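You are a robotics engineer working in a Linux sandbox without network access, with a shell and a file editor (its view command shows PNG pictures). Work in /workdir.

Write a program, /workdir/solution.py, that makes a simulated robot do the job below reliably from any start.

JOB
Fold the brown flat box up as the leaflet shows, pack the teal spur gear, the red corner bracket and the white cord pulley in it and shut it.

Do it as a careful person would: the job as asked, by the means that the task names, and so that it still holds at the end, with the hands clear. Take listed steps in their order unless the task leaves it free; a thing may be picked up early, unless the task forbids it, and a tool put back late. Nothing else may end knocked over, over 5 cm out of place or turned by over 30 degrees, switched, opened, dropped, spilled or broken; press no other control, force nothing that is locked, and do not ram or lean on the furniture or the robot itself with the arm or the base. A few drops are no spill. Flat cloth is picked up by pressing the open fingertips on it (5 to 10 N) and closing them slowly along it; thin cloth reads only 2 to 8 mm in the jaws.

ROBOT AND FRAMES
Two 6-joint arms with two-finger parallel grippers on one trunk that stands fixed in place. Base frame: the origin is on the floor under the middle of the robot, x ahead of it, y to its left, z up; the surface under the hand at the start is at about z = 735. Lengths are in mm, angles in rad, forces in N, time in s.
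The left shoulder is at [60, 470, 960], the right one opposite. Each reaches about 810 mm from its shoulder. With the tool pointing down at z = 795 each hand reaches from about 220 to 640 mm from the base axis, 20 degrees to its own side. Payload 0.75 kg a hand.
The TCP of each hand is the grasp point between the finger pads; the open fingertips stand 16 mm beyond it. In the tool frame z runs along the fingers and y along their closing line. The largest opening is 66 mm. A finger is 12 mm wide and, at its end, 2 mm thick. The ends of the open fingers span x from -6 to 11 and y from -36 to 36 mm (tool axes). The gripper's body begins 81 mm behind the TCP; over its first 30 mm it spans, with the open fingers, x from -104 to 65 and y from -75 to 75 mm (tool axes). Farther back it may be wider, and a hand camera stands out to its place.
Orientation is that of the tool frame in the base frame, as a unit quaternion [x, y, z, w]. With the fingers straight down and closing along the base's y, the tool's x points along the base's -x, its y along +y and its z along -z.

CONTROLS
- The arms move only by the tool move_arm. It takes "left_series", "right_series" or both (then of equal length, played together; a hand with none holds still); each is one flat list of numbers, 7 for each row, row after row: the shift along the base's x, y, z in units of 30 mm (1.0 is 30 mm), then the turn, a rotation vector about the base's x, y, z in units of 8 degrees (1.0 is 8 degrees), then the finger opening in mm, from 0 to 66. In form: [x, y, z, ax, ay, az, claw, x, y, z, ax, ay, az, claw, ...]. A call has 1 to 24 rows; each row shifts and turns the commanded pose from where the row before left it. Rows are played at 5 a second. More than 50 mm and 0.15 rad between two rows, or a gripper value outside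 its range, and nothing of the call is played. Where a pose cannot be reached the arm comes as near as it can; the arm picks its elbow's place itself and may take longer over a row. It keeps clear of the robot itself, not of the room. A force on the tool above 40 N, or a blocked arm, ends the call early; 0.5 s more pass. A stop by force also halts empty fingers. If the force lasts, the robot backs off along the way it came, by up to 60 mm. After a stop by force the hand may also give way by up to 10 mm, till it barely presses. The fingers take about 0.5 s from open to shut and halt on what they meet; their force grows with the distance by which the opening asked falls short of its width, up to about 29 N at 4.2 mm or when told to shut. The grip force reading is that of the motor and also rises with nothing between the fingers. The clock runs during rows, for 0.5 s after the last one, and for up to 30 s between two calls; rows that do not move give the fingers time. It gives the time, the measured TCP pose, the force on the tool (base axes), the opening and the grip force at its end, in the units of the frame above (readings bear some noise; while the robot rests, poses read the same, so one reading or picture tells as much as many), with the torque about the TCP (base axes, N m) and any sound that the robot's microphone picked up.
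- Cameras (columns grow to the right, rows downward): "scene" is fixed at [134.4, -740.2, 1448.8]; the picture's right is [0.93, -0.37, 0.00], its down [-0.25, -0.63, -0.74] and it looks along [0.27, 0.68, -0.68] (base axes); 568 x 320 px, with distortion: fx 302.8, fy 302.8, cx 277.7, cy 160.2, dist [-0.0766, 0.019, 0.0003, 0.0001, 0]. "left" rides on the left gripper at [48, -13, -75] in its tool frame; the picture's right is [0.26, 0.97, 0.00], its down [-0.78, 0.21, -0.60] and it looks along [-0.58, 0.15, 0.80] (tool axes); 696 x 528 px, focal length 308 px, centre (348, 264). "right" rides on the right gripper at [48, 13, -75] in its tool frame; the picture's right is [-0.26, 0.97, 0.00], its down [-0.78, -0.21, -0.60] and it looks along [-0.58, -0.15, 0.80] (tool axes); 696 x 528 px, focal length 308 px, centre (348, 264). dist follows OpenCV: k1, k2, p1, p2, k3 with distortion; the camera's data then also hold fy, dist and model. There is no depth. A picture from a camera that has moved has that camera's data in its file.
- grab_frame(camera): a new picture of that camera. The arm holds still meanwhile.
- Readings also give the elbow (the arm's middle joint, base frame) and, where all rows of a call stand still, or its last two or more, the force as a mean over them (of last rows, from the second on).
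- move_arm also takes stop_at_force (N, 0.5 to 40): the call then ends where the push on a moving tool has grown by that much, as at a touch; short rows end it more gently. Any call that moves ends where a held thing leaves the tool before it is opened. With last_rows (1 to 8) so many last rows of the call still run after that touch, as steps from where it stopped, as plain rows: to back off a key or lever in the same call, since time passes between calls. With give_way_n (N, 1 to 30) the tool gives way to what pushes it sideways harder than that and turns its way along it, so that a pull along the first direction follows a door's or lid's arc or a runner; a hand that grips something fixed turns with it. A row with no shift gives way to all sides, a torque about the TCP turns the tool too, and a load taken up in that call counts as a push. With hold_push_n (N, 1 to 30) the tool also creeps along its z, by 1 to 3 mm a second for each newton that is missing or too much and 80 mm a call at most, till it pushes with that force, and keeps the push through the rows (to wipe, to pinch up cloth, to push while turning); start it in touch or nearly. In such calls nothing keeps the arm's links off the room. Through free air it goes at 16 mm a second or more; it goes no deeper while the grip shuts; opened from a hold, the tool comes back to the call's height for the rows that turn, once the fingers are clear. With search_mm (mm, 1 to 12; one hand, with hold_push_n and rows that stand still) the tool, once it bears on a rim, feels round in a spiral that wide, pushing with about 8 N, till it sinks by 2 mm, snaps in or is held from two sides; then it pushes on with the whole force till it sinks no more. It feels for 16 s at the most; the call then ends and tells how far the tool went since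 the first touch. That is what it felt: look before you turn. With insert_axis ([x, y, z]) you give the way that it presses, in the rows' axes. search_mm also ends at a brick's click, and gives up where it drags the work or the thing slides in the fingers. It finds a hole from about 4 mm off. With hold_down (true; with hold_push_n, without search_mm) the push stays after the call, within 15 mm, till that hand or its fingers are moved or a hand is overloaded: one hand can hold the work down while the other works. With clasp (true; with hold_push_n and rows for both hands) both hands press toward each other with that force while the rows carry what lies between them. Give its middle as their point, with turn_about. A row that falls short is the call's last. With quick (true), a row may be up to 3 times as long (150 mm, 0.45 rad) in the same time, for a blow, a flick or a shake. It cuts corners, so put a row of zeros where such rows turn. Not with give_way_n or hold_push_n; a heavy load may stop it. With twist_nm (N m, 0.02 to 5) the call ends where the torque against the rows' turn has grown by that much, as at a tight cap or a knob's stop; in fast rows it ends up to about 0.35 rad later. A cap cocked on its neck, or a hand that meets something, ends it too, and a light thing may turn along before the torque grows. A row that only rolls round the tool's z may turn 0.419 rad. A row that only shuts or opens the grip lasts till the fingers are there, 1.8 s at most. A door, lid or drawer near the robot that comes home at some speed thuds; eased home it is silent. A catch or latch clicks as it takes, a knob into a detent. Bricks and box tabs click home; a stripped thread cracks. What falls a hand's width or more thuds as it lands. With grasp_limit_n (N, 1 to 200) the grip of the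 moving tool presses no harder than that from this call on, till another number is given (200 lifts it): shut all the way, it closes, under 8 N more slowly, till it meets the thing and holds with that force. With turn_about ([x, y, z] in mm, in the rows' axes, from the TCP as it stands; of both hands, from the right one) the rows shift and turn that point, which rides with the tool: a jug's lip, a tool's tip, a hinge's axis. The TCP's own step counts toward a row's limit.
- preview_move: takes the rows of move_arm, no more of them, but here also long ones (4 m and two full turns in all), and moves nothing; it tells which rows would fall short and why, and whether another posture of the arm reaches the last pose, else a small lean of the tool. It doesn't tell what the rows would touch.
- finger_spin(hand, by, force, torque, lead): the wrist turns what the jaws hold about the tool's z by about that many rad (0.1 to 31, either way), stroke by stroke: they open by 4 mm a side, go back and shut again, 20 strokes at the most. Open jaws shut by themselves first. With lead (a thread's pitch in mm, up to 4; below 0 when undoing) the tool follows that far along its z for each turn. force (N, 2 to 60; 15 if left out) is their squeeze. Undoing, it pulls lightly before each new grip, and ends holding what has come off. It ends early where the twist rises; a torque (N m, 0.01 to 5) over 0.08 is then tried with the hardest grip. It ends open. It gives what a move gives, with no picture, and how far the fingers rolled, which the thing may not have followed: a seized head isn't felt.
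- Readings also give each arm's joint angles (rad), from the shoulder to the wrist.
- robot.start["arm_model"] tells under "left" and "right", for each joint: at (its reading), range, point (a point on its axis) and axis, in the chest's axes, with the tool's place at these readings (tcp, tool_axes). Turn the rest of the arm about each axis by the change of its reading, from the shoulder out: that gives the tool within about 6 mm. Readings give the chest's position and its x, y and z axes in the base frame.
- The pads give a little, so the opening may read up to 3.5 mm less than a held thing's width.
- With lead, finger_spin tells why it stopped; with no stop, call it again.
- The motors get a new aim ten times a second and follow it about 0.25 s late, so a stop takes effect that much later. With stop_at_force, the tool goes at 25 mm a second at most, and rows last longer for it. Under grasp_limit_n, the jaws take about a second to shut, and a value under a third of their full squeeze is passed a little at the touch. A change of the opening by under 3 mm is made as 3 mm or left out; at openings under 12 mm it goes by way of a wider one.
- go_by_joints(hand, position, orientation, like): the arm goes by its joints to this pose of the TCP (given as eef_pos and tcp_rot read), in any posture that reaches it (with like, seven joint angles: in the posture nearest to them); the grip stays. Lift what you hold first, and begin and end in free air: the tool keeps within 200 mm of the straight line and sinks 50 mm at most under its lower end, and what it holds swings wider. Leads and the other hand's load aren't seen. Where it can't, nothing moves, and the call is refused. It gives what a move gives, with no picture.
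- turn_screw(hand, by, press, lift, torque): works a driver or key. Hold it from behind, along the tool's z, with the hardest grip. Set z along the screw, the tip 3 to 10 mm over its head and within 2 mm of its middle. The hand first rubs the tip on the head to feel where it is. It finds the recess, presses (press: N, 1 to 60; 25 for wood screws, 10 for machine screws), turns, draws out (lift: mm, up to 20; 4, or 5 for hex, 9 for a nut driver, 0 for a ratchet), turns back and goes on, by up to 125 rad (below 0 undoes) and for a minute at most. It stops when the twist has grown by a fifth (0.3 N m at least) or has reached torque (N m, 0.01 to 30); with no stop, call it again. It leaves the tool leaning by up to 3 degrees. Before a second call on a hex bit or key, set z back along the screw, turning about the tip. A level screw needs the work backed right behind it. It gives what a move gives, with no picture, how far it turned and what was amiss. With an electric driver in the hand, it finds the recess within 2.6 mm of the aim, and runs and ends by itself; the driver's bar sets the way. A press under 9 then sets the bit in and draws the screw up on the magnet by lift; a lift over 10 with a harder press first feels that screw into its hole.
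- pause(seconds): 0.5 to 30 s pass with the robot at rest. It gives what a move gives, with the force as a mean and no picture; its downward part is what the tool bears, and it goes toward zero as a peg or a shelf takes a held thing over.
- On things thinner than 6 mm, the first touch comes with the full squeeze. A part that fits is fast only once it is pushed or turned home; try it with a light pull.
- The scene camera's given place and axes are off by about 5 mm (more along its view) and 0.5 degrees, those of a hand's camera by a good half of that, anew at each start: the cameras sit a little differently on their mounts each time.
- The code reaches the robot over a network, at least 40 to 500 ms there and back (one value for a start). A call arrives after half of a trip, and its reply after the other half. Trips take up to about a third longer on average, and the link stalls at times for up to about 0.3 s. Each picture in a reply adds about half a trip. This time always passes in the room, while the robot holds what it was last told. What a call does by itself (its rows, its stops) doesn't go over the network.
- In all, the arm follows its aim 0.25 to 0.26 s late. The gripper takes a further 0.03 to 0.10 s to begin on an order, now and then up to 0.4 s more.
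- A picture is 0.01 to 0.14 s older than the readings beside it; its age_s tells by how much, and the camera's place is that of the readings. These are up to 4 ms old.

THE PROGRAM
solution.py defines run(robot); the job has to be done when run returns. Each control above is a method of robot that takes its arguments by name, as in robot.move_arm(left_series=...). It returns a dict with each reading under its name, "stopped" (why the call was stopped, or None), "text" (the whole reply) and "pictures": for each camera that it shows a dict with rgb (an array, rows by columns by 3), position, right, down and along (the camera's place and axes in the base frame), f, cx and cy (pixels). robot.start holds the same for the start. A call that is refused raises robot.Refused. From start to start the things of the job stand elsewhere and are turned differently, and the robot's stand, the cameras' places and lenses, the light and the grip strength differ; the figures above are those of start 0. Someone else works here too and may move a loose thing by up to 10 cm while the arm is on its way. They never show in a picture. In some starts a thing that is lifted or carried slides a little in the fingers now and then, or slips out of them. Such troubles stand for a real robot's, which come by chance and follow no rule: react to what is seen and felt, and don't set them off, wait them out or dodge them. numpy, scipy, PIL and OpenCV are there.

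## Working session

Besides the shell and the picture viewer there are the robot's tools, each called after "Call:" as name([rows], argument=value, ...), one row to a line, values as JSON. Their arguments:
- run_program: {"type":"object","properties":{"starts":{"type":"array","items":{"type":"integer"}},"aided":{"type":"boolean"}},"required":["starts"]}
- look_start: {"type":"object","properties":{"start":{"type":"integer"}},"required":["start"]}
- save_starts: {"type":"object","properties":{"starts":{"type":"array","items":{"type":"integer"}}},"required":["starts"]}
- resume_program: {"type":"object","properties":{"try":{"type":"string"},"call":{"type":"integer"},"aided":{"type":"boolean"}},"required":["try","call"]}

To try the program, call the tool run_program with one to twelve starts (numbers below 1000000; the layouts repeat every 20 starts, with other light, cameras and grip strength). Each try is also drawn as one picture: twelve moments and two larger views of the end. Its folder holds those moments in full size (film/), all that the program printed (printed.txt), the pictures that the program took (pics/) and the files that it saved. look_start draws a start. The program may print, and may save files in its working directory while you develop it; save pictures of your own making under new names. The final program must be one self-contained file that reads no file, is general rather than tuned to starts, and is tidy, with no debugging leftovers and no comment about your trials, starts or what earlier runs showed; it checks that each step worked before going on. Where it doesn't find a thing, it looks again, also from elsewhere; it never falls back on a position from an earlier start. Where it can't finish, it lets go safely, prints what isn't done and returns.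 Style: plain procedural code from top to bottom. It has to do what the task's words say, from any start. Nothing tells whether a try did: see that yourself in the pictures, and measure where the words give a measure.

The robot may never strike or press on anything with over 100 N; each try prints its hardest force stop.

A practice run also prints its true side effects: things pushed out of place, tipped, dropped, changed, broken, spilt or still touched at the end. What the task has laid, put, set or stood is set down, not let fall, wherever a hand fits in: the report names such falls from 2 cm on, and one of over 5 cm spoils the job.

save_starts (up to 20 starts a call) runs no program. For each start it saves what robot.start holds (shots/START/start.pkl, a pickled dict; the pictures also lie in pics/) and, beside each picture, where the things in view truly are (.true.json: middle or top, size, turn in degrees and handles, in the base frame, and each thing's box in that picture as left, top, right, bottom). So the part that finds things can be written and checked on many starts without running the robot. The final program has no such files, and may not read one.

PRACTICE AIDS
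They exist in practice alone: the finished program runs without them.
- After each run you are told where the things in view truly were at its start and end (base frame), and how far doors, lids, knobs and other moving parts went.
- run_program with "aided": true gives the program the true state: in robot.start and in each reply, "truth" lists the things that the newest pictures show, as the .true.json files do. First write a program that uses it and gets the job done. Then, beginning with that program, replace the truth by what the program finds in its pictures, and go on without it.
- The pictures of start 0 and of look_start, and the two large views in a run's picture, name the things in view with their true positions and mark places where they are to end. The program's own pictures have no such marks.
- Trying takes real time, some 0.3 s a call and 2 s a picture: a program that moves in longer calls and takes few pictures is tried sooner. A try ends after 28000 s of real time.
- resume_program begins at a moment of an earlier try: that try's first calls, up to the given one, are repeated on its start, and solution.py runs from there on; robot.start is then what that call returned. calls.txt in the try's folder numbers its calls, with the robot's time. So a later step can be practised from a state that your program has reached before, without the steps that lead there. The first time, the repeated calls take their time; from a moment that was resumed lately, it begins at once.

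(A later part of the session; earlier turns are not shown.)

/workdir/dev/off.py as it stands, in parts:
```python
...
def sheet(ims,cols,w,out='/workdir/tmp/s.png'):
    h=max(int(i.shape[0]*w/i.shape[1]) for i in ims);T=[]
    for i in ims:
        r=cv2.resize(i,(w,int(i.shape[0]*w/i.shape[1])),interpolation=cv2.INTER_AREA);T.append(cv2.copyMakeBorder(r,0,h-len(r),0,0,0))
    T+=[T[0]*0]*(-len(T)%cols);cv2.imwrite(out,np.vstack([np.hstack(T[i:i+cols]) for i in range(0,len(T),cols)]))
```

View /workdir/runs/059_start37/film.png

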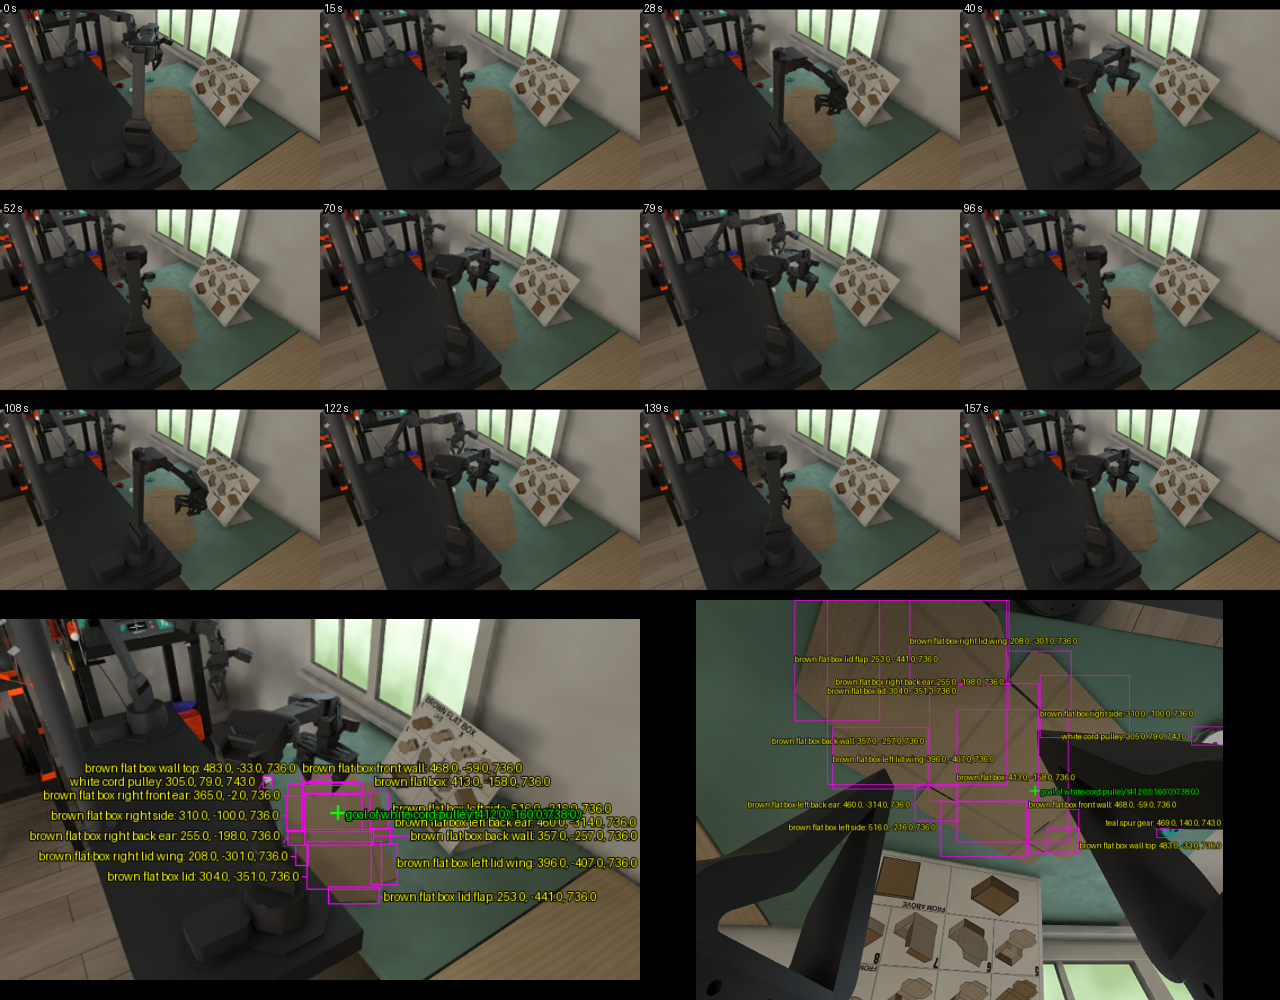

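```bash
cd /workdir; cat src/c_see.py src/d_cal.py
```

```text
# ---------------------------------------------------------------- the box's panels


def both_halves(half):
    return half + [(-x, y) for x, y in half[::-1]]


def mirrored(outline, mx, my=1):
    return [(mx * x, my * y) for x, y in outline][::mx * my]


SIDE = [(91.5, -84), (144.5, -84), (144.5, 84), (91.5, 84)]
EAR = [(94.7, 83.3), (142.6, 83.3), (142.6, 123.1), (132.6, 143.2), (94.7, 143.2)]
WING = [(86, -296.5), (132, -278.8), (132, -195.5), (122.9, -177.5), (114, -163.8), (104.9, -153.8), (96, -147.9),
        (86, -146)]
# name: parent, direction in which it lies from its crease, the crease's distance, outline on the flat blank
PANELS = {
    'floor': (None, None, 0, both_halves([(91.5, -86.5), (91.5, 86.5)])),
    'far side': ('floor', (1, 0, 0), 91.5, SIDE),
    'near side': ('floor', (-1, 0, 0), 91.5, mirrored(SIDE, -1)),
    'far front ear': ('far side', (0, 1, 0), 83.3, EAR),
    'far back ear': ('far side', (0, -1, 0), 83.3, mirrored(EAR, 1, -1)),
    'near front ear': ('near side', (0, 1, 0), 83.3, mirrored(EAR, -1)),
    'near back ear': ('near side', (0, -1, 0), 83.3, mirrored(EAR, -1, -1)),
    'front wall': ('floor', (0, 1, 0), 86.5, both_halves([(92.8, 86.5), (92.8, 139.4)])),
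    'wall top': ('front wall', (0, 1, 0), 139.4, both_halves([(89, 139.4), (88.7, 146.4)])),
    'inner wall': ('wall top', (0, 1, 0), 146.4, both_halves(
        [(88.7, 146.4), (85.9, 197.4), (68.2, 197.5), (65.7, 200.5), (35.3, 200.5), (32.3, 197.5)])),
    'back wall': ('floor', (0, -1, 0), 86.5, both_halves([(91.5, -139.9), (91.5, -86.5)])),
    'lid': ('back wall', (0, -1, 0), 139.9, both_halves([(87, -303.3), (87, -139.9)])),
    'far wing': ('lid', (1, 0, 0), 86, WING),
    'near wing': ('lid', (-1, 0, 0), 86, mirrored(WING, -1)),
    'flap': ('lid', (0, -1, 0), 303.3, both_halves([(70.5, -347), (82.2, -303.3)])),
}
NAMES = list(PANELS)
INDEX = {name: CREASES.start + i for i, name in enumerate(NAMES[1:])}
HALF_CARD = 1.5


def edge_samples(spacing=4.0):
    """Points along all panels' edges on the flat blank, their outward normals and their panels."""
    points, normals, owners = [], [], []
    for i, name in enumerate(NAMES):
        outline = np.array(PANELS[name][3], float)
        for a, b in zip(outline, np.roll(outline, -1, 0)):
            count, d = int(np.ceil(np.linalg.norm(b - a) / spacing)), unit(b - a)
            points += [[*(a + (b - a) * (k + 0.5) / count), 0] for k in range(count)]
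            normals += [[d[1], -d[0], 0]] * count
            owners += [i] * count
    return np.array(points), np.array(normals), np.array(owners)


EDGE, EDGE_NORMAL, EDGE_PANEL = edge_samples()


def panel_frames(x):
    """For each panel the turn and shift that take the flat blank's mid-plane to the base frame."""
    bx, by, yaw = x[BOX]
    frames = {'floor': (rot_z(yaw), np.array([bx, by, TABLE + HALF_CARD]))}
    for name in NAMES[1:]:
        parent, (dx, dy, _), distance, _ = PANELS[name]
        R, shift = frames[parent]
        fold, pivot = rot([dy * x[INDEX[name]], -dx * x[INDEX[name]], 0]), np.array([dx, dy, 0]) * distance
        frames[name] = (R @ fold, shift + R @ (pivot - fold @ pivot))
    return frames


def placed(x, points, owners):
    frames = list(panel_frames(x).values())
    turns, shifts = np.array([f[0] for f in frames]), np.array([f[1] for f in frames])
    return np.einsum('nij,nj->ni', turns[owners], points) + shifts[owners]


def box_axes():
    return rot_z(S.x[BOX][2])


def at(x, y, z):
    """A point of the box frame in the base frame."""
    return np.array([*S.x[BOX][:2], TABLE]) + box_axes() @ [x, y, z]


def in_box(point):
    return box_axes().T @ (point - at(0, 0, 0))


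def angle(name):
    return S.x[INDEX[name]] / DEG


def doubt(part, spread):
    """Forget what was known about this part of the estimate, down to the given spread."""
    index = np.atleast_1d(np.arange(len(S.x))[part])
    S.P[index, index] += np.square(spread)


def expect(name, degrees, spread):
    S.x[INDEX[name]] = degrees * DEG
    S.P[INDEX[name]] = S.P[:, INDEX[name]] = 0
    doubt(INDEX[name], spread * DEG)


# ---------------------------------------------------------------- cameras


def prepare(name, picture):
    """Add to a picture what the fits need: the camera's mount, and where card, mat and fingers show."""
    u, _, v = np.linalg.svd(np.array([picture['right'], picture['down'], picture['along']], float).T)
    view = SimpleNamespace(name=name, R=u @ v, place=np.array(picture['position'], float),
                           focal=np.array([picture['f'], picture.get('fy', picture['f'])]),
                           centre=np.array([picture['cx'], picture['cy']]), dist=picture.get('dist'))
    view.rgb = cv2.GaussianBlur(np.asarray(picture['rgb'], np.float32), (0, 0), 0.7)
    r, g, b = np.moveaxis(view.rgb + 4, 2, 0)
    view.free = np.ones(r.shape, np.uint8)
    if name in HANDS:
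        view.q = read_angles(name)
        tcp, R = chain(name, view.q)[:2]
        view.R, view.place = R.T @ view.R, R.T @ (view.place - tcp)
        for side in (1, -1):
            finger = [(x, side * (S.reply[name + '_opening'] / 2 + y), z)
                      for z, xs, ys in ((17, (-4, 11), (-2, 4)), (-40, (-26, 22), (-2, 28))) for x in xs for y in ys]
            corners = pixels(view, (view.R, view.place + view_shift(name)), np.array(finger))[0]
            cv2.fillConvexPoly(view.free, cv2.convexHull(corners.astype(np.int32)), 0)
    view.card = ((r > 1.1 * g) & (r < 1.9 * g) & (r > 1.35 * b) & (r > 30) & (view.free > 0)).astype(np.float32)
    view.mat = ((g > 1.15 * r) & (g > 25) & (view.free > 0)).astype(np.float32)
    return view


def view_shift(hand):
    return S.x[ARM[hand]][12:15]


def snap(name):
    return prepare(name, S.robot.grab_frame(camera=name)['pictures'][name])


def camera(view, x):
    """True axes and place of the camera that took this view."""
    if view.name == 'scene':
        return rot(x[SCENE][3:]) @ view.R, view.place + x[SCENE][:3]
    c = x[ARM[view.name]]
    tcp, R = true_tool(view.name, view.q, x)
    return R @ view.R @ rot(c[15:18]), tcp + R @ (view.place + c[12:15])


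def to_pixels(view, local):
    uv = local[..., :2] / np.maximum(local[..., 2:], 10)
    if view.dist is not None:
        r2 = np.minimum(np.sum(uv ** 2, -1, keepdims=True), 2)
        uv = uv * (1 + view.dist[0] * r2 + view.dist[1] * r2 ** 2)
    return view.centre + view.focal * uv


def pixels(view, pose, points):
    local = (points - pose[1]) @ pose[0]
    return to_pixels(view, local), local[..., 2]


def sample(image, uv, order=1):
    return map_coordinates(image, [uv[..., 1], uv[..., 0]], order=order, cval=0)


def from_above(view, image, height, cell):
    """The image laid on a level plane over the table; also the base x and y of its rows and columns."""
    xs, ys = np.arange(60, 820, cell), np.arange(-760, 520, cell)
    grid = np.stack([*np.meshgrid(xs, ys, indexing='ij'), np.full((len(xs), len(ys)), TABLE + height)], -1)
    uv, depth = pixels(view, camera(view, S.x), grid)
    return (sample(image, uv) * (depth > 20)).astype(np.float32), xs, ys


# ---------------------------------------------------------------- finding the box in a view


def find_blank(views):
    """Match the flat blank's shape, at every place and turn, to the card that the views show."""
    cell, half = 5.0, 80
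    layers = [from_above(v, v.card - v.mat, 3, cell) for v in views]
    seen = cv2.copyMakeBorder(np.clip(sum(layer[0] for layer in layers), -1, 1), *[half] * 4, cv2.BORDER_CONSTANT)
    best = (-np.inf,)
    for yaw in np.arange(-180, 180, 3) * DEG:
        shape = np.zeros((2 * half + 1, 2 * half + 1), np.float32)
        for panel in PANELS.values():
            corners = np.array(panel[3]) @ rot_z(yaw)[:2, :2].T / cell + half
            cv2.fillPoly(shape, [np.round(corners[:, ::-1] * 16).astype(np.int32)], 1, shift=4)
        rim = cv2.dilate(shape, np.ones((11, 11))) - shape
        core = cv2.erode(shape, np.ones((11, 11)))
        _, score, _, (col, row) = cv2.minMaxLoc(cv2.matchTemplate(seen, shape - 0.7 * core - rim, cv2.TM_CCORR))
        best = max(best, (score, layers[0][1][row], layers[0][2][col], yaw))
    return best


def silhouette(view, x):
    """The edge samples that stand against the background: flat points, panels, pixels, image normals."""
    pose = camera(view, x)
    up = np.array([0, 0, HALF_CARD])
    middle = placed(x, EDGE, EDGE_PANEL)
    facing = np.sign(np.sum((placed(x, EDGE + up, EDGE_PANEL) - middle) * (pose[1] - middle), 1))
    points = EDGE + facing[:, None] * up
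    uv, depth = pixels(view, pose, placed(x, points, EDGE_PANEL))
    along = pixels(view, pose, placed(x, points + np.cross(up, EDGE_NORMAL), EDGE_PANEL))[0] - uv
    normal = along[:, ::-1] * [-1, 1] * facing[:, None] / (np.linalg.norm(along, axis=1)[:, None] + 1e-9)
    covered = np.zeros(view.card.shape, np.uint8)
    for i in range(len(NAMES)):
        cv2.fillPoly(covered, [np.round(np.clip(uv[EDGE_PANEL == i], -5000, 5000) * 4).astype(np.int32)], 1, shift=2)
    keep = (depth > 30) & (sample(covered, uv + 3 * normal, 0) + sample(covered, uv + 7 * normal, 0) == 0)
    return points[keep], EDGE_PANEL[keep], uv[keep], normal[keep]


def derivative(function, x, index):
    y = function(x)
    columns = []
    for i in index:
        nudged = x.copy()
        nudged[i] += 1e-4
        columns.append((function(nudged) - y) / 1e-4)
    return y, np.array(columns).T


def box_in_camera(view, x):
    R, place = camera(view, x)
    box_R, box_place = panel_frames(x)['floor']
    return R.T @ box_R, R.T @ (box_place - place)


def rough_fit(view, index):
    """Search the whole doubt about box and camera for the pose that best parts card from mat."""
    R0, t0 = box_in_camera(view, S.x)

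    def twist(x):
        R, t = box_in_camera(view, x)
        return np.r_[unrot(R @ R0.T), t - t0]

    J = derivative(twist, S.x, index)[1]
    P = S.P[np.ix_(index, index)]
    prior = J @ P @ J.T + np.diag(np.r_[[1e-6] * 3, [0.1] * 3])
    points, owners, _, normal = silhouette(view, S.x)
    if len(points) < 20:
        return S.x
    few = np.linspace(0, len(points) - 1, 160).astype(int)
    local, normal = (placed(S.x, points[few], owners[few]) - at(0, 0, HALF_CARD)) @ box_axes() @ R0.T, normal[few]
    random = np.random.default_rng(0)
    mean, cov = np.zeros(6), 1.5 * prior
    for blur in (16, 12, 9, 7, 5, 4, 3, 2, 2):
        card, mat = (cv2.GaussianBlur(m, (0, 0), blur) for m in (view.card, view.mat))
        tries = random.multivariate_normal(mean, cov, 900)
        uv = to_pixels(view, local @ Rotation.from_rotvec(tries[:, :3]).as_matrix().transpose(0, 2, 1)
                       + (t0 + tries[:, 3:])[:, None])
        inner, outer = uv - 1.3 * blur * normal, uv + 1.3 * blur * normal
        score = np.sum(sample(card, inner, 0) * sample(mat, outer, 0), 1)
        score -= 0.3 * np.sum(tries @ np.linalg.inv(prior) * tries, 1)
        elite = tries[np.argsort(-score)[:40]]
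        mean, cov = elite.mean(0), 1.6 * np.cov(elite.T) + 0.02 * cov
    x = S.x.copy()
    x[index] += P @ J.T @ np.linalg.solve(prior, mean)
    return x


def find_edges(view, uv, normal, reach):
    """Along each normal, the strongest step from card to background; also which samples could show one."""
    steps = np.arange(-reach - 3, reach + 3.01, 0.5)
    line = uv[:, None] + normal[:, None] * steps[:, None]
    level = sample(view.rgb[..., 0] - 0.7 * view.rgb[..., 2], line)
    fall = level[:, :-2] - level[:, 2:]
    n, k = np.arange(len(uv)), fall[:, 5:-5].argmax(1) + 5
    before, peak, after = fall[n, k - 1], fall[n, k], fall[n, k + 1]
    offset = steps[k + 1] + 0.25 * (before - after) / np.minimum(before - 2 * peak + after, -1e-6)
    found = uv + normal * offset[:, None]
    clear = sample(view.free, line, 0).min(1) > 0
    good = (clear & (peak >= before) & (peak >= after) & (peak > 0.1 * level[n, k - 4])
            & (sample(view.card, found - 2.5 * normal, 0) > 0)
            & (sample(view.mat, found + 3 * normal, 0) + sample(view.mat, found + 7 * normal, 0) > 0))
    shown = (clear & (sample(view.card + view.mat, uv - 4 * normal, 0) > 0)
             & (sum(sample(view.mat, uv + far * normal, 0) for far in (7, 20, 40)) > 0))
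    return found, good, shown


def fine_fit(view, x, index):
    """Iterated Kalman update by the outline's edges.  Gives estimate, covariance, and the share of edges met."""
    size = len(index)
    information = np.zeros((size + 6, size + 6))
    information[:size, :size] = np.linalg.inv(S.P[np.ix_(index, index)])
    information[size:, size:] = np.diag(np.r_[[0.06 * DEG] * 3, [0.3] * 3] ** -2)
    x = np.r_[x, np.zeros(6)]  # the last six take up this one picture's own pose error
    start, free = np.r_[S.x, np.zeros(6)], np.r_[index, len(S.x) + np.arange(6)]
    for reach in (9, 6, 4, 2.5):
        points, owners, uv, normal = silhouette(view, x)
        found, good, shown = find_edges(view, uv, normal, reach)

        def misses(x):
            R, place = camera(view, x)
            uv = pixels(view, (R @ rot(x[-6:-3]), place + x[-3:]), placed(x, points, owners))[0]
            return np.sum((uv - found) * normal, 1)

        miss, J = derivative(misses, x, free)
        change = np.zeros(size + 6)
        for _ in range(6):
            weight = good / (1 + ((miss + J @ change) / (reach / 4)) ** 2)
            H = information + J.T @ (J * weight[:, None])
            change = -np.linalg.solve(H, information @ (x - start)[free] + J.T @ (weight * miss))
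        x[free] += change
    hit = good & (abs(miss + J @ change) < 1.5)
    prior, posterior = S.P[np.ix_(index, index)], np.linalg.inv(H)[:size, :size]
    gain = S.P[:, index] @ information[:size, :size]
    return (S.x + gain @ (x - start)[index], S.P - gain @ (prior - posterior) @ gain.T,
            hit.sum() / max(60, (shown | hit).sum()))


def fit(view, least=0.7):
    """Improve the estimate by one view, if that share of the box's outline is found in it.  Gives the share."""
    index = np.r_[SCENE if view.name == 'scene' else ARM[view.name], BOX, CREASES]
    x, P, share = fine_fit(view, rough_fit(view, index), index)
    if share >= least:
        S.x, S.P = x, (P + P.T) / 2
    return share
# ---------------------------------------------------------------- getting ready

SIGHT = np.array([-0.43, 0, 0.9])  # the part of a hand's picture that the fingers leave free, tool axes
LENS = np.array([48.0, 0, -75])


def reset_estimate():
    S.x = np.zeros(CREASES.stop)
    S.P = np.diag(np.r_[ARM_SPREAD, ARM_SPREAD, [5] * 3, [0.5 * DEG] * 3, 8, 8, 2 * DEG, [0.1 * DEG] * 14] ** 2)


def begin(robot):
    S.robot, S.reply, S.clicked = robot, robot.start, False
    reset_estimate()
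    S.point = {h: TIP for h in HANDS}
    S.command = {h: (read_pose(h)[0] + [0, 0, 6], tool(0)) for h in HANDS}
    S.angles = {h: read_angles(h) for h in HANDS}
    S.aim = {h: aim(where(h), read_pose(h)[1], OPEN) for h in HANDS}
    S.felt = {h: np.zeros(3) for h in HANDS}
    S.way = {h: np.zeros(6) for h in HANDS}
    S.lag = {h: LAG.copy() for h in HANDS}
    S.lag_cov = {h: np.diag(LAG_SPREAD ** 2) for h in HANDS}


def parked(hand):
    return aim([270, -310 * MIRROR[hand], 960], tool(25 * MIRROR[hand]), OPEN)


def heading(hand, point):
    """Direction from this hand's shoulder to a point."""
    dx, dy = point[:2] - SHOULDER[hand][:2]
    return np.arctan2(dy, dx) / DEG


def view_of(hand, target, R, distance):
    """An aim from which this hand's camera sees the target, shifted toward the shoulder till it is in reach."""
    tip = target - R @ (SIGHT * distance + LENS - TIP)
    tip[2] = max(tip[2], TABLE + 125)
    tip[0] = np.clip(tip[0], 230, 480)
    for _ in range(40):
        if reachable(hand, tip, R):
            break
        tip[:2] += 10 * unit(np.array([250, -250 * MIRROR[hand]]) - tip[:2])
    return aim(tip, R, OPEN)


def calibrate(hand):
    """Look at the flat blank in varied postures, which tells how this arm and its camera truly sit."""
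    fits = []
    for turn, lean, toward, distance in ((0, 0, 0, 380), (0, 15, 180, 330), (-45, 20, 60, 300), (-85, 25, 0, 270),
                                         (-30, 25, -70, 270), (0, 25, 0, 260), (45, 20, -60, 300), (85, 25, 0, 270),
                                         (30, 25, 70, 270), (0, 0, 0, 250)):
        target = at(0, -60 + 70 * -MIRROR[hand], 0)
        radial = heading(hand, target)
        R = tool(radial + turn, lean, radial + toward)
        move(free=True, **{hand: view_of(hand, target, R, distance)})
        fits.append(fit(snap(hand)) >= 0.7)
    withdraw(hand)
    return sum(fits) >= 6 and any(fits[-2:])
```

```bash
cd /workdir; cat src/z_run.py; cat dev/off.py; cat dev/final_run.py
```

```text
# ---------------------------------------------------------------- the job

ENDS_POSE = np.array([362, -15, 0.0])  # where both hands reach the front wall and the lid
BESIDE_SIDES = [(-172, -90), (172, -90), (172, 90), (-172, 90)]  # where fingers land on the mat, box frame
BEFORE_FRONT = [(-15, 190), (62, 190), (62, 230), (-15, 230)]
TRIES = 4


def find_box():
    """Find the flat blank and calibrate both arms on it.  Failing that, begin anew with the hands' cameras too."""
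    for tries in range(TRIES):
        reset_estimate()
        move(free=True, left=parked('left'), right=parked('right'))
        views = [snap('scene')]
        for hand in HANDS[::-1][:tries]:
            go_to(hand, view_of(hand, np.array([420, -100, TABLE]), tool(45 * MIRROR[hand]), 400))
            views.append(snap(hand))
            withdraw(hand)
        S.x[BOX] = find_blank(views)[1:]
        if fit(views[0]) < 0.7:
            doubt(BOX, [20, 20, 4 * DEG])
        if calibrate('right') and calibrate('left'):
            return True
    return False


def place_for_sides():
    survey()
    edge = np.percentile(S.cells[S.mat & (abs(S.cells[..., 1] - 50) < 150)][:, 0], 1)
    pose = np.array([np.clip(edge + 156, 400, 425), -90, -10 * DEG])
    say('edge', edge)
    cleared = clear_away(swept(S.x[BOX], pose, BESIDE_SIDES), swept(pose, ENDS_POSE, BEFORE_FRONT))
    withdraw('left')
    return cleared and bring_box(pose, 'right')


def sides_up():
    for name in ('far side', 'near side'):
        for _ in range(TRIES):
            if angle(name) < 78:
                attempt(fold_side, name)
                look('right', name)
    return min(angle('far side'), angle('near side')) >= 78


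def place_for_ends():
    zone = swept(S.x[BOX], ENDS_POSE, BEFORE_FRONT)
    survey()
    cleared = clear_away(zone, zone)
    withdraw('left')
    return cleared and bring_box(ENDS_POSE, 'left')


def put_back():
    """Take the half-folded box by a side and slide it back to its place."""
    x = -91.5 if at(-91.5, 0, 0)[0] > 245 else 91.5
    go_to('left', aim(at(x, 45, 80), box_tool(-90, 20, -90), 44))
    move(step=12, left=aim(at(x, 25, 30), box_tool(-90, 20, -90), 44))
    move(wait=2, left=aim(*S.aim['left'][:2], 0))
    if 0.6 < S.reply['left_opening'] < 6:
        S.x[BOX] = ENDS_POSE
        doubt(BOX, [10, 10, 5 * DEG])
        move(step=8, left=aim(at(x, 25, 30), box_tool(-90, 20, -90), 0))
    rep(('put back', S.reply['left_opening']), 'left')
    move(wait=2, left=aim(*S.aim['left'][:2], 30))
    move(step=12, left=aim(at(x, 45, 80), box_tool(-90, 20, -90), 30))
    clear_report('put back')


def inspect(hand, *creases, y=0):
    """Look at these creases, and put the open box back if it has strayed from where both hands reach its ends."""
    look(hand, *creases, y=y)
    dx, dy, turn = S.x[BOX] - ENDS_POSE
    if not (-10 < dx < 32 and abs(dy) < 35 and abs(turn) < 12 * DEG) and angle('back wall') + angle('lid') < 120:
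        attempt(put_back)
        look(hand, y=y)


def ears_in():
    for end, hand, y in (('front', 'left', 60), ('back', 'right', -60)):
        ears = [f'far {end} ear', f'near {end} ear']
        for tries in range(TRIES + 1):
            inspect(hand, *ears, y=y)
            standing_out = [name for name in ears if angle(name) < 70]
            if not standing_out:
                break
            if tries == TRIES:
                return False
            attempt(fold_ears, standing_out)
    return True


def front_wall_in():
    inspect('left', y=60)
    for _ in range(TRIES):
        if angle('front wall') < 80 or angle('wall top') < 72:
            attempt(roll_front_wall)
            inspect('left', 'front wall', y=40)
    return angle('front wall') >= 80 and angle('wall top') >= 72


def lid_up():
    inspect('right', y=-150)
    for _ in range(TRIES):
        if angle('back wall') < 25:
            attempt(raise_lid)
            inspect('right', 'back wall', y=-130)
    return angle('back wall') >= 25


def wings_and_flap_in():
    for name, least in (('far wing', 85), ('near wing', 85), ('flap', 40)):
        for _ in range(TRIES):
            if angle(name) < least:
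                attempt(*((fold_flap,) if name == 'flap' else (fold_wing, name)))
                inspect('right', name, y=-130)
        if angle(name) < least:
            return False
    return True


def parts_in():
    for _ in range(TRIES):
        for name in PARTS:
            if name not in S.parts or not inside(S.parts[name].place):
                inspect('left', y=20)
                attempt(pack, name)
        go_to('left', view_of('left', at(0, -10, 0), box_tool(-90), 250))
        view = snap('left')
        withdraw('left')
        S.parts = {name: see_part(view, name) for name in PARTS if see_part(view, name)}
        say('packed', parts_report(), state())
        if sum(inside(part.place) for part in S.parts.values()) == len(PARTS):
            return True
    return False


def lid_shut():
    inspect('left', y=20)
    for _ in range(TRIES):
        attempt(press_lid if angle('back wall') + angle('lid') > 150 else shut_lid)
        inspect('left', 'back wall')
        if angle('back wall') + angle('lid') > 175:
            return True
    return False


STEPS = (
    ('find the flat box', find_box),
    ('lay it where both hands reach its sides', place_for_sides),
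    ('fold the sides up', sides_up),
    ('lay it where both hands reach its ends', place_for_ends),
    ('fold the ears in', ears_in),
    ('fold the front wall up and roll the inner wall in', front_wall_in),
    ('fold the back wall up', lid_up),
    ('fold the wings and the flap in', wings_and_flap_in),
    ('pack the parts', parts_in),
    ('shut the lid', lid_shut),
)
# offline helpers: exec(open('dev/off.py').read())
import glob,pickle,sys,copy
for f in sorted(glob.glob('/workdir/src/[a-z]_*.py'))+['/workdir/dev/hooks.py']: exec(compile(open(f).read(),f,'exec'))
say=lambda *a:print(*[fmt(x) if isinstance(x,np.ndarray) else x for x in a])
D.verbose=False
def load(run): return pickle.load(open(glob.glob(f'/workdir/runs/{run}*/log.pkl')[0],'rb'))
def enter(e):
    vars(S).update(copy.deepcopy(e['S']));D.truth=e['truth'];D.fresh=e['truth'];return prepare(e['name'],e['pic'])
def draw(v,x=None,col=(255,255,0),im=None,scale=1):
    x=S.x if x is None else x
    if im is None: im=cv2.resize(np.ascontiguousarray(v.rgb.astype(np.uint8)[...,::-1]),None,fx=scale,fy=scale,interpolation=cv2.INTER_CUBIC)
    uv,d=pixels(v,camera(v,x),placed(x,EDGE,EDGE_PANEL))
    for p in uv[d>20]: cv2.circle(im,tuple(np.clip(np.round((p+.5)*scale-.5),-9999,9999).astype(int)),0,col,-1)
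    return im
def sheet(ims,cols,w,out='/workdir/tmp/s.png'):
    h=max(int(i.shape[0]*w/i.shape[1]) for i in ims);T=[]
    for i in ims:
        r=cv2.resize(i,(w,int(i.shape[0]*w/i.shape[1])),interpolation=cv2.INTER_AREA);T.append(cv2.copyMakeBorder(r,0,h-len(r),0,0,0))
    T+=[T[0]*0]*(-len(T)%cols);cv2.imwrite(out,np.vstack([np.hstack(T[i:i+cols]) for i in range(0,len(T),cols)]))


def carry_out(step):
    """Do a step of the job; if trouble cuts it short, take the hands away and go on from where it got to."""
    for _ in range(2):
        try:
            return step()
        except (LookupError, RuntimeError, S.robot.Refused) as trouble:
            print('Trouble:', trouble)
            with suppress(RuntimeError, S.robot.Refused):
                let_go()
                withdraw('right', 'left')
    return False


def run(robot):
    begin(robot)
    for done, (_, step) in enumerate(STEPS):
        if not carry_out(step):
            print('Not done:', '; '.join(task for task, _ in STEPS[done:]))
            return
    print('The box is folded, packed and shut.')
```

```bash
cd /workdir; cat > tmp/m1.py <<'EOF'
exec(open('dev/off.py').read())
import json
from PIL import Image
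ims=[]
for n in ['002_scene','004_right','009_right','016_right','026_right','068_left']:
    rgb=np.array(Image.open(f'runs/059_start37/pics/{n}.png').convert('RGB'))
    f=cv2.GaussianBlur(rgb.astype(np.float32),(0,0),0.7)
    r,g,b=np.moveaxis(f+4,2,0)
    card=(r > 1.1 * g) & (r < 1.9 * g) & (r > 1.35 * b) & (r > 30)
    mat=(g > 1.15 * r) & (g > 25)
    o=rgb.copy()//2; o[card]=[255,120,0]; o[mat]=[0,200,0]
    ims+= [rgb[...,::-1].copy(), o[...,::-1].copy()]
sheet(ims,4,400)
EOF
python3 tmp/m1.py
```

```text
(no output)
```

View /workdir/tmp/s.png

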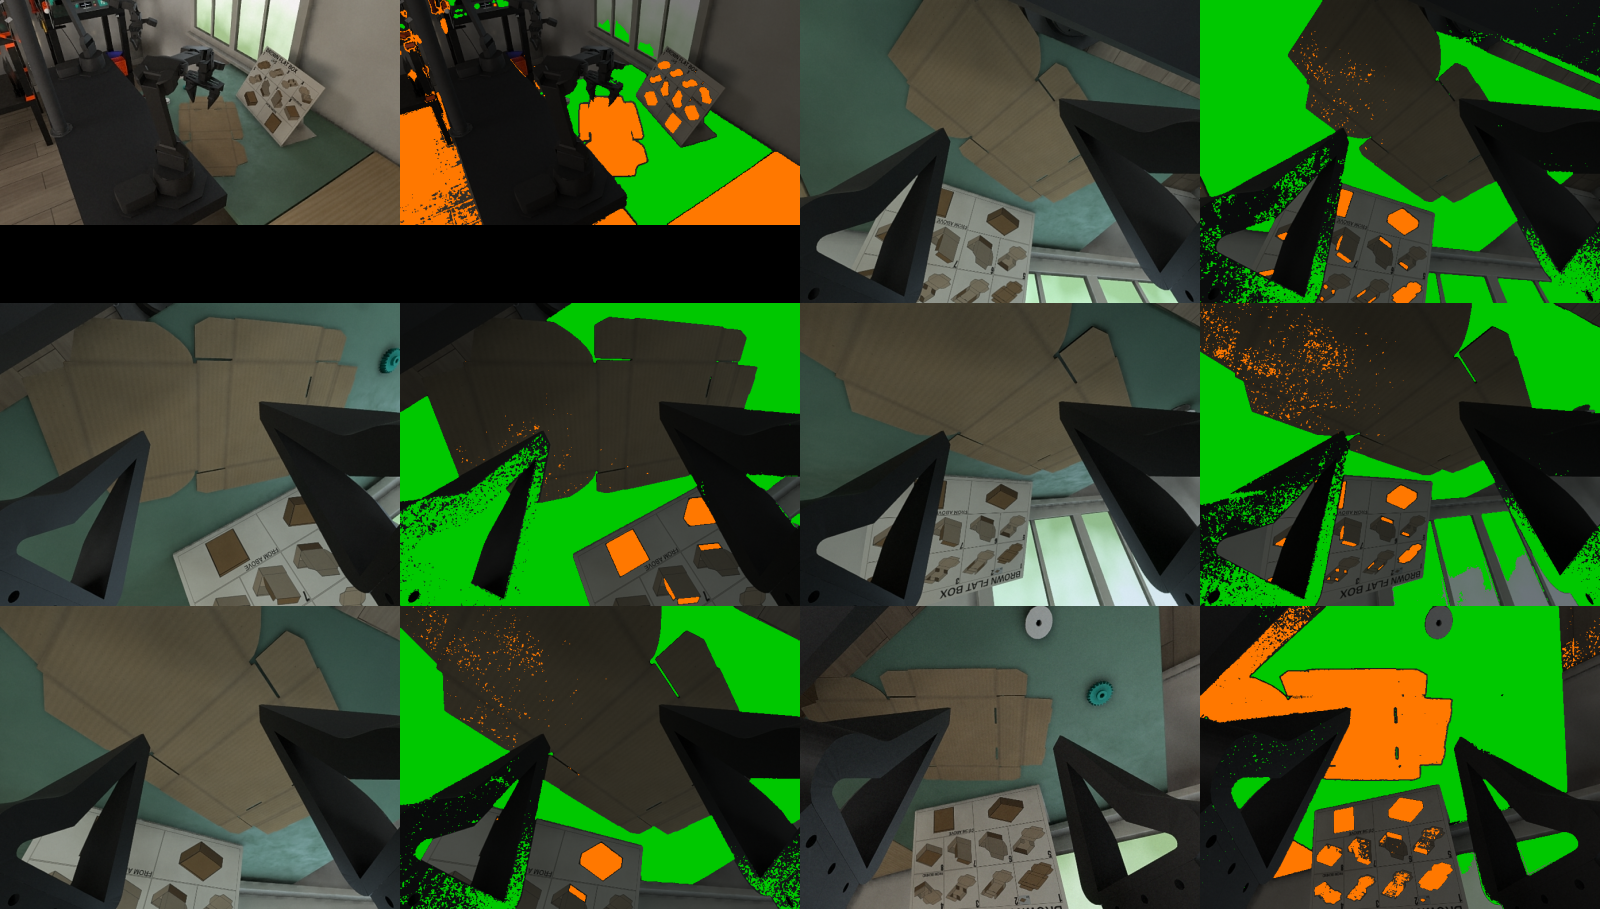

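```bash
cd /workdir; ls shots | tr '\n' ' '; echo; ls shots/0 shots/0/pics 2>/dev/null; cat src/i_parts.py; grep -n "\.rgb\|\.card\|\.mat\b" src/*.py | grep -v "^src/c_see\|^src/i_parts"
```

```text
0 1 10 11 12 13 14 15 16 17 18 19 2 3 4 5 6 7 8 9 
shots/0:
pics
start.pkl

shots/0/pics:
000_left.json
000_left.png
000_left.true.json
000_right.json
000_right.png
000_right.true.json
000_scene.json
000_scene.png
000_scene.true.json


# ---------------------------------------------------------------- the three parts

# name: length, width, height of the outline that shows, place in the box
PARTS = {
    'red corner bracket': (56, 30, 6, (0, -40)),
    'teal spur gear': (47, 47, 5, (-29, 16)),
    'white cord pulley': (42, 42, 16, (31, 16)),
}
CELL = 5.0
GRIP_HEIGHT = 4.0
PACKING_LEAN = 14


def part_mask(view, name):
    r, g, b = np.moveaxis(view.rgb + 4, 2, 0)
    if 'teal' in name:
        mask = (r < 0.55 * g) & (b > 0.7 * g) & (g > 30)
    elif 'red' in name:
        mask = (r > 2 * g) & (b > 0.85 * g) & (r > 40)
    else:
        ground = view.mat + view.card
        around = cv2.blur(ground * g, (121, 121)) / (cv2.blur(ground, (121, 121)) + 1e-6)
        mask = (r > 0.88 * g) & (r < 1.18 * g) & (b > 0.8 * g) & (b < 1.15 * g) & (g > 1.3 * around)
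    return cv2.morphologyEx(mask.astype(np.uint8), cv2.MORPH_CLOSE, np.ones((5, 5)))


def on_level(view, uv, height):
    """Where the rays through these pixels of a hand's view meet a level plane over the table."""
    R, place = camera(view, S.x)
    rays = np.c_[(uv - view.centre) / view.focal, np.ones(len(uv))] @ R.T
    return (place + rays * (TABLE + height - place[2]) / np.minimum(rays[:, 2:], -0.05))[:, :2]


def see_part(view, name):
    """The patch of a view that is most like this part: its place, its heading and how far it is from whole."""
    length, width, height, _ = PARTS[name]
    patches = []
    for contour in cv2.findContours(part_mask(view, name), cv2.RETR_EXTERNAL, cv2.CHAIN_APPROX_NONE)[0]:
        if cv2.contourArea(contour) < 120:
            continue
        rim = contour[:, 0].astype(float)
        middle, (a, b), turn = cv2.minAreaRect(on_level(view, rim, height).astype(np.float32))
        outward = rim - rim.mean(0)
        ring = rim + outward * (0.35 + 3 / (np.linalg.norm(outward, axis=1)[:, None] + 1e-6))
        misfit = abs(max(a, b) - length) + abs(min(a, b) - width)
        hidden = np.mean(sample(view.free, rim + 0.1 * outward, 0) == 0)
        if (misfit < 30 and max(a, b) < length + 16 and sample(view.mat + view.card, ring, 0).mean() > 0.4
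                and 150 < middle[0] < 780 and -250 < middle[1] < 480):
            patches.append(SimpleNamespace(place=np.array([*middle, TABLE]), heading=turn + 90 * (a < b),
                                           flaw=misfit + 100 * hidden))
    return min(patches, key=lambda patch: patch.flaw, default=None)


def survey():
    """Look over the table's left half: where the parts lie, and where there is bare mat or card."""
    S.parts, mat, card = {}, 0, 0
    for x, y, yaw in ((290, 300, -75), (290, 130, -70), (430, 170, -45), (450, 260, -15)):
        go_to('left', aim([x, y, TABLE + 215], tool(yaw), OPEN), 200)
        view = snap('left')
        mat, card = mat + from_above(view, view.mat, 0, CELL)[0], card + from_above(view, view.card, 3, CELL)[0]
        for name in PARTS:
            seen = [p for p in (see_part(view, name), S.parts.get(name)) if p]
            if seen:
                S.parts[name] = min(seen, key=lambda patch: patch.flaw)
    S.cells = np.stack(np.meshgrid(*from_above(view, view.mat, 0, CELL)[1:], indexing='ij'), -1)
    S.mat, S.card = cv2.morphologyEx((mat > 0.7).astype(np.uint8), cv2.MORPH_OPEN, np.ones((5, 5))) > 0, card > 0.7
    return len(S.parts) == len(PARTS)


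def on_plate(tip, R):
    """How far the gripper's body would come into the room that the robot's own base plate needs."""
    corners = np.array([(x, side * y, -96) for x, y in ((-106, 23), (-22, 75), (22, 75), (66, 24)) for side in (1, -1)])
    x, _, z = (tip + corners @ R.T).T
    return max(0, np.minimum(186 - x, 843 - z).max())


def grip_axes(name, part):
    """Tool axes for taking a part: the closing line level, across a flat side or clear of the other parts."""
    radial, choices = heading('left', part.place), []
    if 'bracket' in name:
        turns = [((part.heading + 90 * k - radial + 180) % 360 - 180, 14 * (k % 2)) for k in range(4)]
    else:
        turns = [(turn, 0) for turn in range(-75, 76, 15)]
    others = [p.place for n, p in S.parts.items() if n != name]
    for (turn, cost), lean in ((t, lean) for t in turns for lean in (PACKING_LEAN, 20, 26, 32, 38)):
        R = tool(radial + turn, lean, radial + turn)
        if abs(turn) <= 105 and all(reachable('left', part.place + z * UP, R) for z in (0, 60)):
            fingers = [part.place + side * 38 * R[:, 1] for side in (1, -1)]
            crowding = sum(max(0, 42 - np.linalg.norm(f - p)) for f in fingers for p in others)
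            choices.append((cost + lean + 0.05 * abs(turn) + crowding + 3 * on_plate(part.place, R), lean, R))
    return min(choices, key=lambda choice: choice[0])[1:] if choices else (None, None)


def holding():
    return S.reply['left_opening'] > 10


def pick(name):
    """Take a part with the left hand, looking again from close by.  Gives the tool's lean, or None."""
    for _ in range(6):
        if name not in S.parts:
            survey()
            continue
        part = S.parts.pop(name)
        lean, R = grip_axes(name, part)
        if R is None:
            continue
        go_to('left', aim(part.place + 80 * UP, R, OPEN), 110)
        near = see_part(snap('left'), name)
        if near and np.linalg.norm(near.place - part.place) < 25:
            part = near
            lean, R = grip_axes(name, part)
            if R is None:
                continue
            move(free=True, left=aim(part.place + 40 * UP, R, OPEN))
            near = see_part(snap('left'), name)
        if near is None:
            continue
        S.parts[name] = near
        turned = abs((near.heading - part.heading + 90) % 180 - 90) * ('bracket' in name)
        if np.linalg.norm(near.place - part.place) > 8 or turned > 12:
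            continue
        low = near.place + (GRIP_HEIGHT + 3 * inside(near.place)) * UP
        move(step=8, left=[aim(low + 25 * UP, R, OPEN), aim(low, R, OPEN)])
        rep(('down', name, lean), 'left')
        move(wait=3, left=aim(low, R, 0))
        rep(('gripped', S.reply['left_opening']), 'left')
        if holding() and move(step=10, carrying=True, left=aim(low + 20 * UP, R, 0)) and holding():
            return lean
        move(wait=2, left=aim(*S.aim['left'][:2], OPEN))
    return None


def set_down(name, place, R, height):
    """Carry the part in the left hand to a place, lower it till it stands and let go."""
    width = S.reply['left_opening']
    low = place + GRIP_HEIGHT * UP
    arrived = (go_to('left', aim(low + 14 * UP, R, 0), height, carrying=True)
               and move(step=3, carrying=True, left=aim(low, R, 0, -2 * UP)) and holding())
    rep(('set', name, arrived, S.reply['left_opening']), 'left')
    place, R = S.aim['left'][:2]
    grip = min(OPEN, width + 22)
    move(wait=2, left=aim(place, R, grip))
    move(step=4, left=aim(place + 20 * UP, R, grip))
    move(step=15, left=aim([*place[:2], max(place[2] + 20, TABLE + 80)], R, grip))
    S.parts[name].place = np.array([*place[:2], TABLE])
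    return arrived


def inside(place):
    x, y, _ = in_box(place)
    return abs(x) < 88 and abs(y) < 85


def clearance_from(mask):
    """For each cell of the table's map, the distance to the nearest marked one."""
    return cv2.distanceTransform((~mask).astype(np.uint8), cv2.DIST_L2, 5) * CELL


def cell_of(points):
    return np.round((np.asarray(points)[..., :2] - S.cells[0, 0]) / CELL).astype(np.int32)


def swept(start, goal, extra=None):
    """The cells that the box covers on its way to a pose, and an extra outline there."""
    mask, x = np.zeros(S.mat.shape, np.uint8), S.x.copy()
    for x[BOX] in route(start, goal):
        cv2.fillConvexPoly(mask, cv2.convexHull(cell_of(placed(x, EDGE, EDGE_PANEL))[:, ::-1].copy()), 1)
    if extra:
        cv2.fillConvexPoly(mask, cell_of(np.array(extra) @ rot_z(goal[2])[:2, :2].T + goal[:2])[:, ::-1].copy(), 1)
    return mask > 0


def free_spot(name, now, later):
    """The place on the mat that has most room for this part, off the zone needed now and, if it can be, later."""
    distances = {n: np.linalg.norm(S.cells - p.place[:2], axis=2) for n, p in S.parts.items()}
    table = S.mat | (np.min(list(distances.values()), 0) < 48)
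    table = cv2.morphologyEx(table.astype(np.uint8), cv2.MORPH_CLOSE, np.ones((3, 3))) > 0
    room, level = clearance_from(~table), clearance_from(~(table | S.card))
    reach = np.linalg.norm(S.cells - SHOULDER['left'][:2], axis=2)
    ahead = np.clip(cell_of(S.cells + (S.cells - SHOULDER['left'][:2]) * (55 / (reach + 1))[..., None]), 0,
                    np.array(reach.shape) - 1)
    others = np.min([d for n, d in distances.items() if n != name], 0)
    margin = np.min([room - 35, clearance_from(now) - 38, others - 60, 620 - reach, reach - 280,
                     20 * level[ahead[..., 0], ahead[..., 1]] - 1], 0)
    score = np.minimum(margin, 12) + 0.2 * np.minimum(clearance_from(later), 50) - 0.01 * distances[name]
    best = np.unravel_index(score.argmax(), score.shape)
    return np.array([*S.cells[best], TABLE]) if margin[best] > -4 else None


def shift_part(name, now, later):
    """Put a part on a free spot, where it is out of the way and within easy reach."""
    for _ in range(3):
        lean = pick(name)
        if lean is None:
            return False
        spot = free_spot(name, now, later)
        say('spot', name, spot)
        if spot is None:
            set_down(name, S.parts[name].place, S.aim['left'][1], 20)
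            return False
        radial = heading('left', spot)
        if set_down(name, spot, tool(radial, lean, radial), 30 if angle('far side') < 10 else 75):
            S.parts[name].heading = radial
            return True
    return False


def clear_away(now, later):
    """Move the parts that lie in the zone where the box is about to be worked on."""
    room = clearance_from(now)
    for _ in range(4):
        if len(S.parts) < len(PARTS) and not survey():
            continue
        in_way = [name for name, part in S.parts.items() if room[tuple(cell_of(part.place))] < PARTS[name][0] / 2 + 7]
        say('in way', in_way, parts_report())
        if not in_way:
            return True
        for name in in_way:
            shift_part(name, now, later)
        survey()
    return False


def pack(name):
    """Set a part down in its place in the box."""
    for _ in range(4):
        if name in S.parts and grip_axes(name, S.parts[name])[0] != PACKING_LEAN:
            zone = swept(S.x[BOX], S.x[BOX])
            shift_part(name, zone, zone)
        lean = pick(name)
        if lean is None:
            return False
        if lean > PACKING_LEAN:
            set_down(name, S.parts[name].place, S.aim['left'][1], 20)
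        elif set_down(name, at(*PARTS[name][3], 3), box_tool(-90, lean, -90), 75):
            return True
    return False
src/e_fold.py:240:    covered = np.zeros(view.card.shape, np.uint8)
src/e_fold.py:243:    return np.sum((view.card - view.mat)[covered > 0])
src/z_run.py:31:    edge = np.percentile(S.cells[S.mat & (abs(S.cells[..., 1] - 50) < 150)][:, 0], 1)
```

Call:
save_starts(starts=[100,101,102,103,104,105,106,107,108,109,110,111,112,113,114,115,116,117,118,119])

```text
shots/100: start.pkl, pics/000_scene.true.json, pics/000_right.true.json, pics/000_left.true.json
shots/101: start.pkl, pics/000_scene.true.json, pics/000_right.true.json, pics/000_left.true.json
shots/102: start.pkl, pics/000_scene.true.json, pics/000_right.true.json, pics/000_left.true.json
shots/103: start.pkl, pics/000_scene.true.json, pics/000_right.true.json, pics/000_left.true.json
shots/104: start.pkl, pics/000_scene.true.json, pics/000_right.true.json, pics/000_left.true.json
shots/105: start.pkl, pics/000_scene.true.json, pics/000_right.true.json, pics/000_left.true.json
shots/106: start.pkl, pics/000_scene.true.json, pics/000_right.true.json, pics/000_left.true.json
shots/107: start.pkl, pics/000_scene.true.json, pics/000_right.true.json, pics/000_left.true.json
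shots/108: start.pkl, pics/000_scene.true.json, pics/000_right.true.json, pics/000_left.true.json
shots/109: start.pkl, pics/000_scene.true.json, pics/000_right.true.json, pics/000_left.true.json
shots/110: start.pkl, pics/000_scene.true.json, pics/000_right.true.json, pics/000_left.true.json
shots/111: start.pkl, pics/000_scene.true.json, pics/000_right.true.json, pics/000_left.true.json
shots/112: start.pkl, pics/000_scene.true.json, pics/000_right.true.json, pics/000_left.true.json
shots/113: start.pkl, pics/000_scene.true.json, pics/000_right.true.json, pics/000_left.true.json
shots/114: start.pkl, pics/000_scene.true.json, pics/000_right.true.json, pics/000_left.true.json
shots/115: start.pkl, pics/000_scene.true.json, pics/000_right.true.json, pics/000_left.true.json
shots/116: start.pkl, pics/000_scene.true.json, pics/000_right.true.json, pics/000_left.true.json
shots/117: start.pkl, pics/000_scene.true.json, pics/000_right.true.json, pics/000_left.true.json
shots/118: start.pkl, pics/000_scene.true.json, pics/000_right.true.json, pics/000_left.true.json
shots/119: start.pkl, pics/000_scene.true.json, pics/000_right.true.json, pics/000_left.true.json
```

Call:
save_starts(starts=[120,121,122,123,124,125,126,127,128,129,130,131,132,133,134,135,136,137,138,139])

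```text
shots/120: start.pkl, pics/000_scene.true.json, pics/000_right.true.json, pics/000_left.true.json
shots/121: start.pkl, pics/000_scene.true.json, pics/000_right.true.json, pics/000_left.true.json
shots/122: start.pkl, pics/000_scene.true.json, pics/000_right.true.json, pics/000_left.true.json
shots/123: start.pkl, pics/000_scene.true.json, pics/000_right.true.json, pics/000_left.true.json
shots/124: start.pkl, pics/000_scene.true.json, pics/000_right.true.json, pics/000_left.true.json
shots/125: start.pkl, pics/000_scene.true.json, pics/000_right.true.json, pics/000_left.true.json
shots/126: start.pkl, pics/000_scene.true.json, pics/000_right.true.json, pics/000_left.true.json
shots/127: start.pkl, pics/000_scene.true.json, pics/000_right.true.json, pics/000_left.true.json
shots/128: start.pkl, pics/000_scene.true.json, pics/000_right.true.json, pics/000_left.true.json
shots/129: start.pkl, pics/000_scene.true.json, pics/000_right.true.json, pics/000_left.true.json
shots/130: start.pkl, pics/000_scene.true.json, pics/000_right.true.json, pics/000_left.true.json
shots/131: start.pkl, pics/000_scene.true.json, pics/000_right.true.json, pics/000_left.true.json
shots/132: start.pkl, pics/000_scene.true.json, pics/000_right.true.json, pics/000_left.true.json
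shots/133: start.pkl, pics/000_scene.true.json, pics/000_right.true.json, pics/000_left.true.json
shots/134: start.pkl, pics/000_scene.true.json, pics/000_right.true.json, pics/000_left.true.json
shots/135: start.pkl, pics/000_scene.true.json, pics/000_right.true.json, pics/000_left.true.json
shots/136: start.pkl, pics/000_scene.true.json, pics/000_right.true.json, pics/000_left.true.json
shots/137: start.pkl, pics/000_scene.true.json, pics/000_right.true.json, pics/000_left.true.json
shots/138: start.pkl, pics/000_scene.true.json, pics/000_right.true.json, pics/000_left.true.json
shots/139: start.pkl, pics/000_scene.true.json, pics/000_right.true.json, pics/000_left.true.json
```

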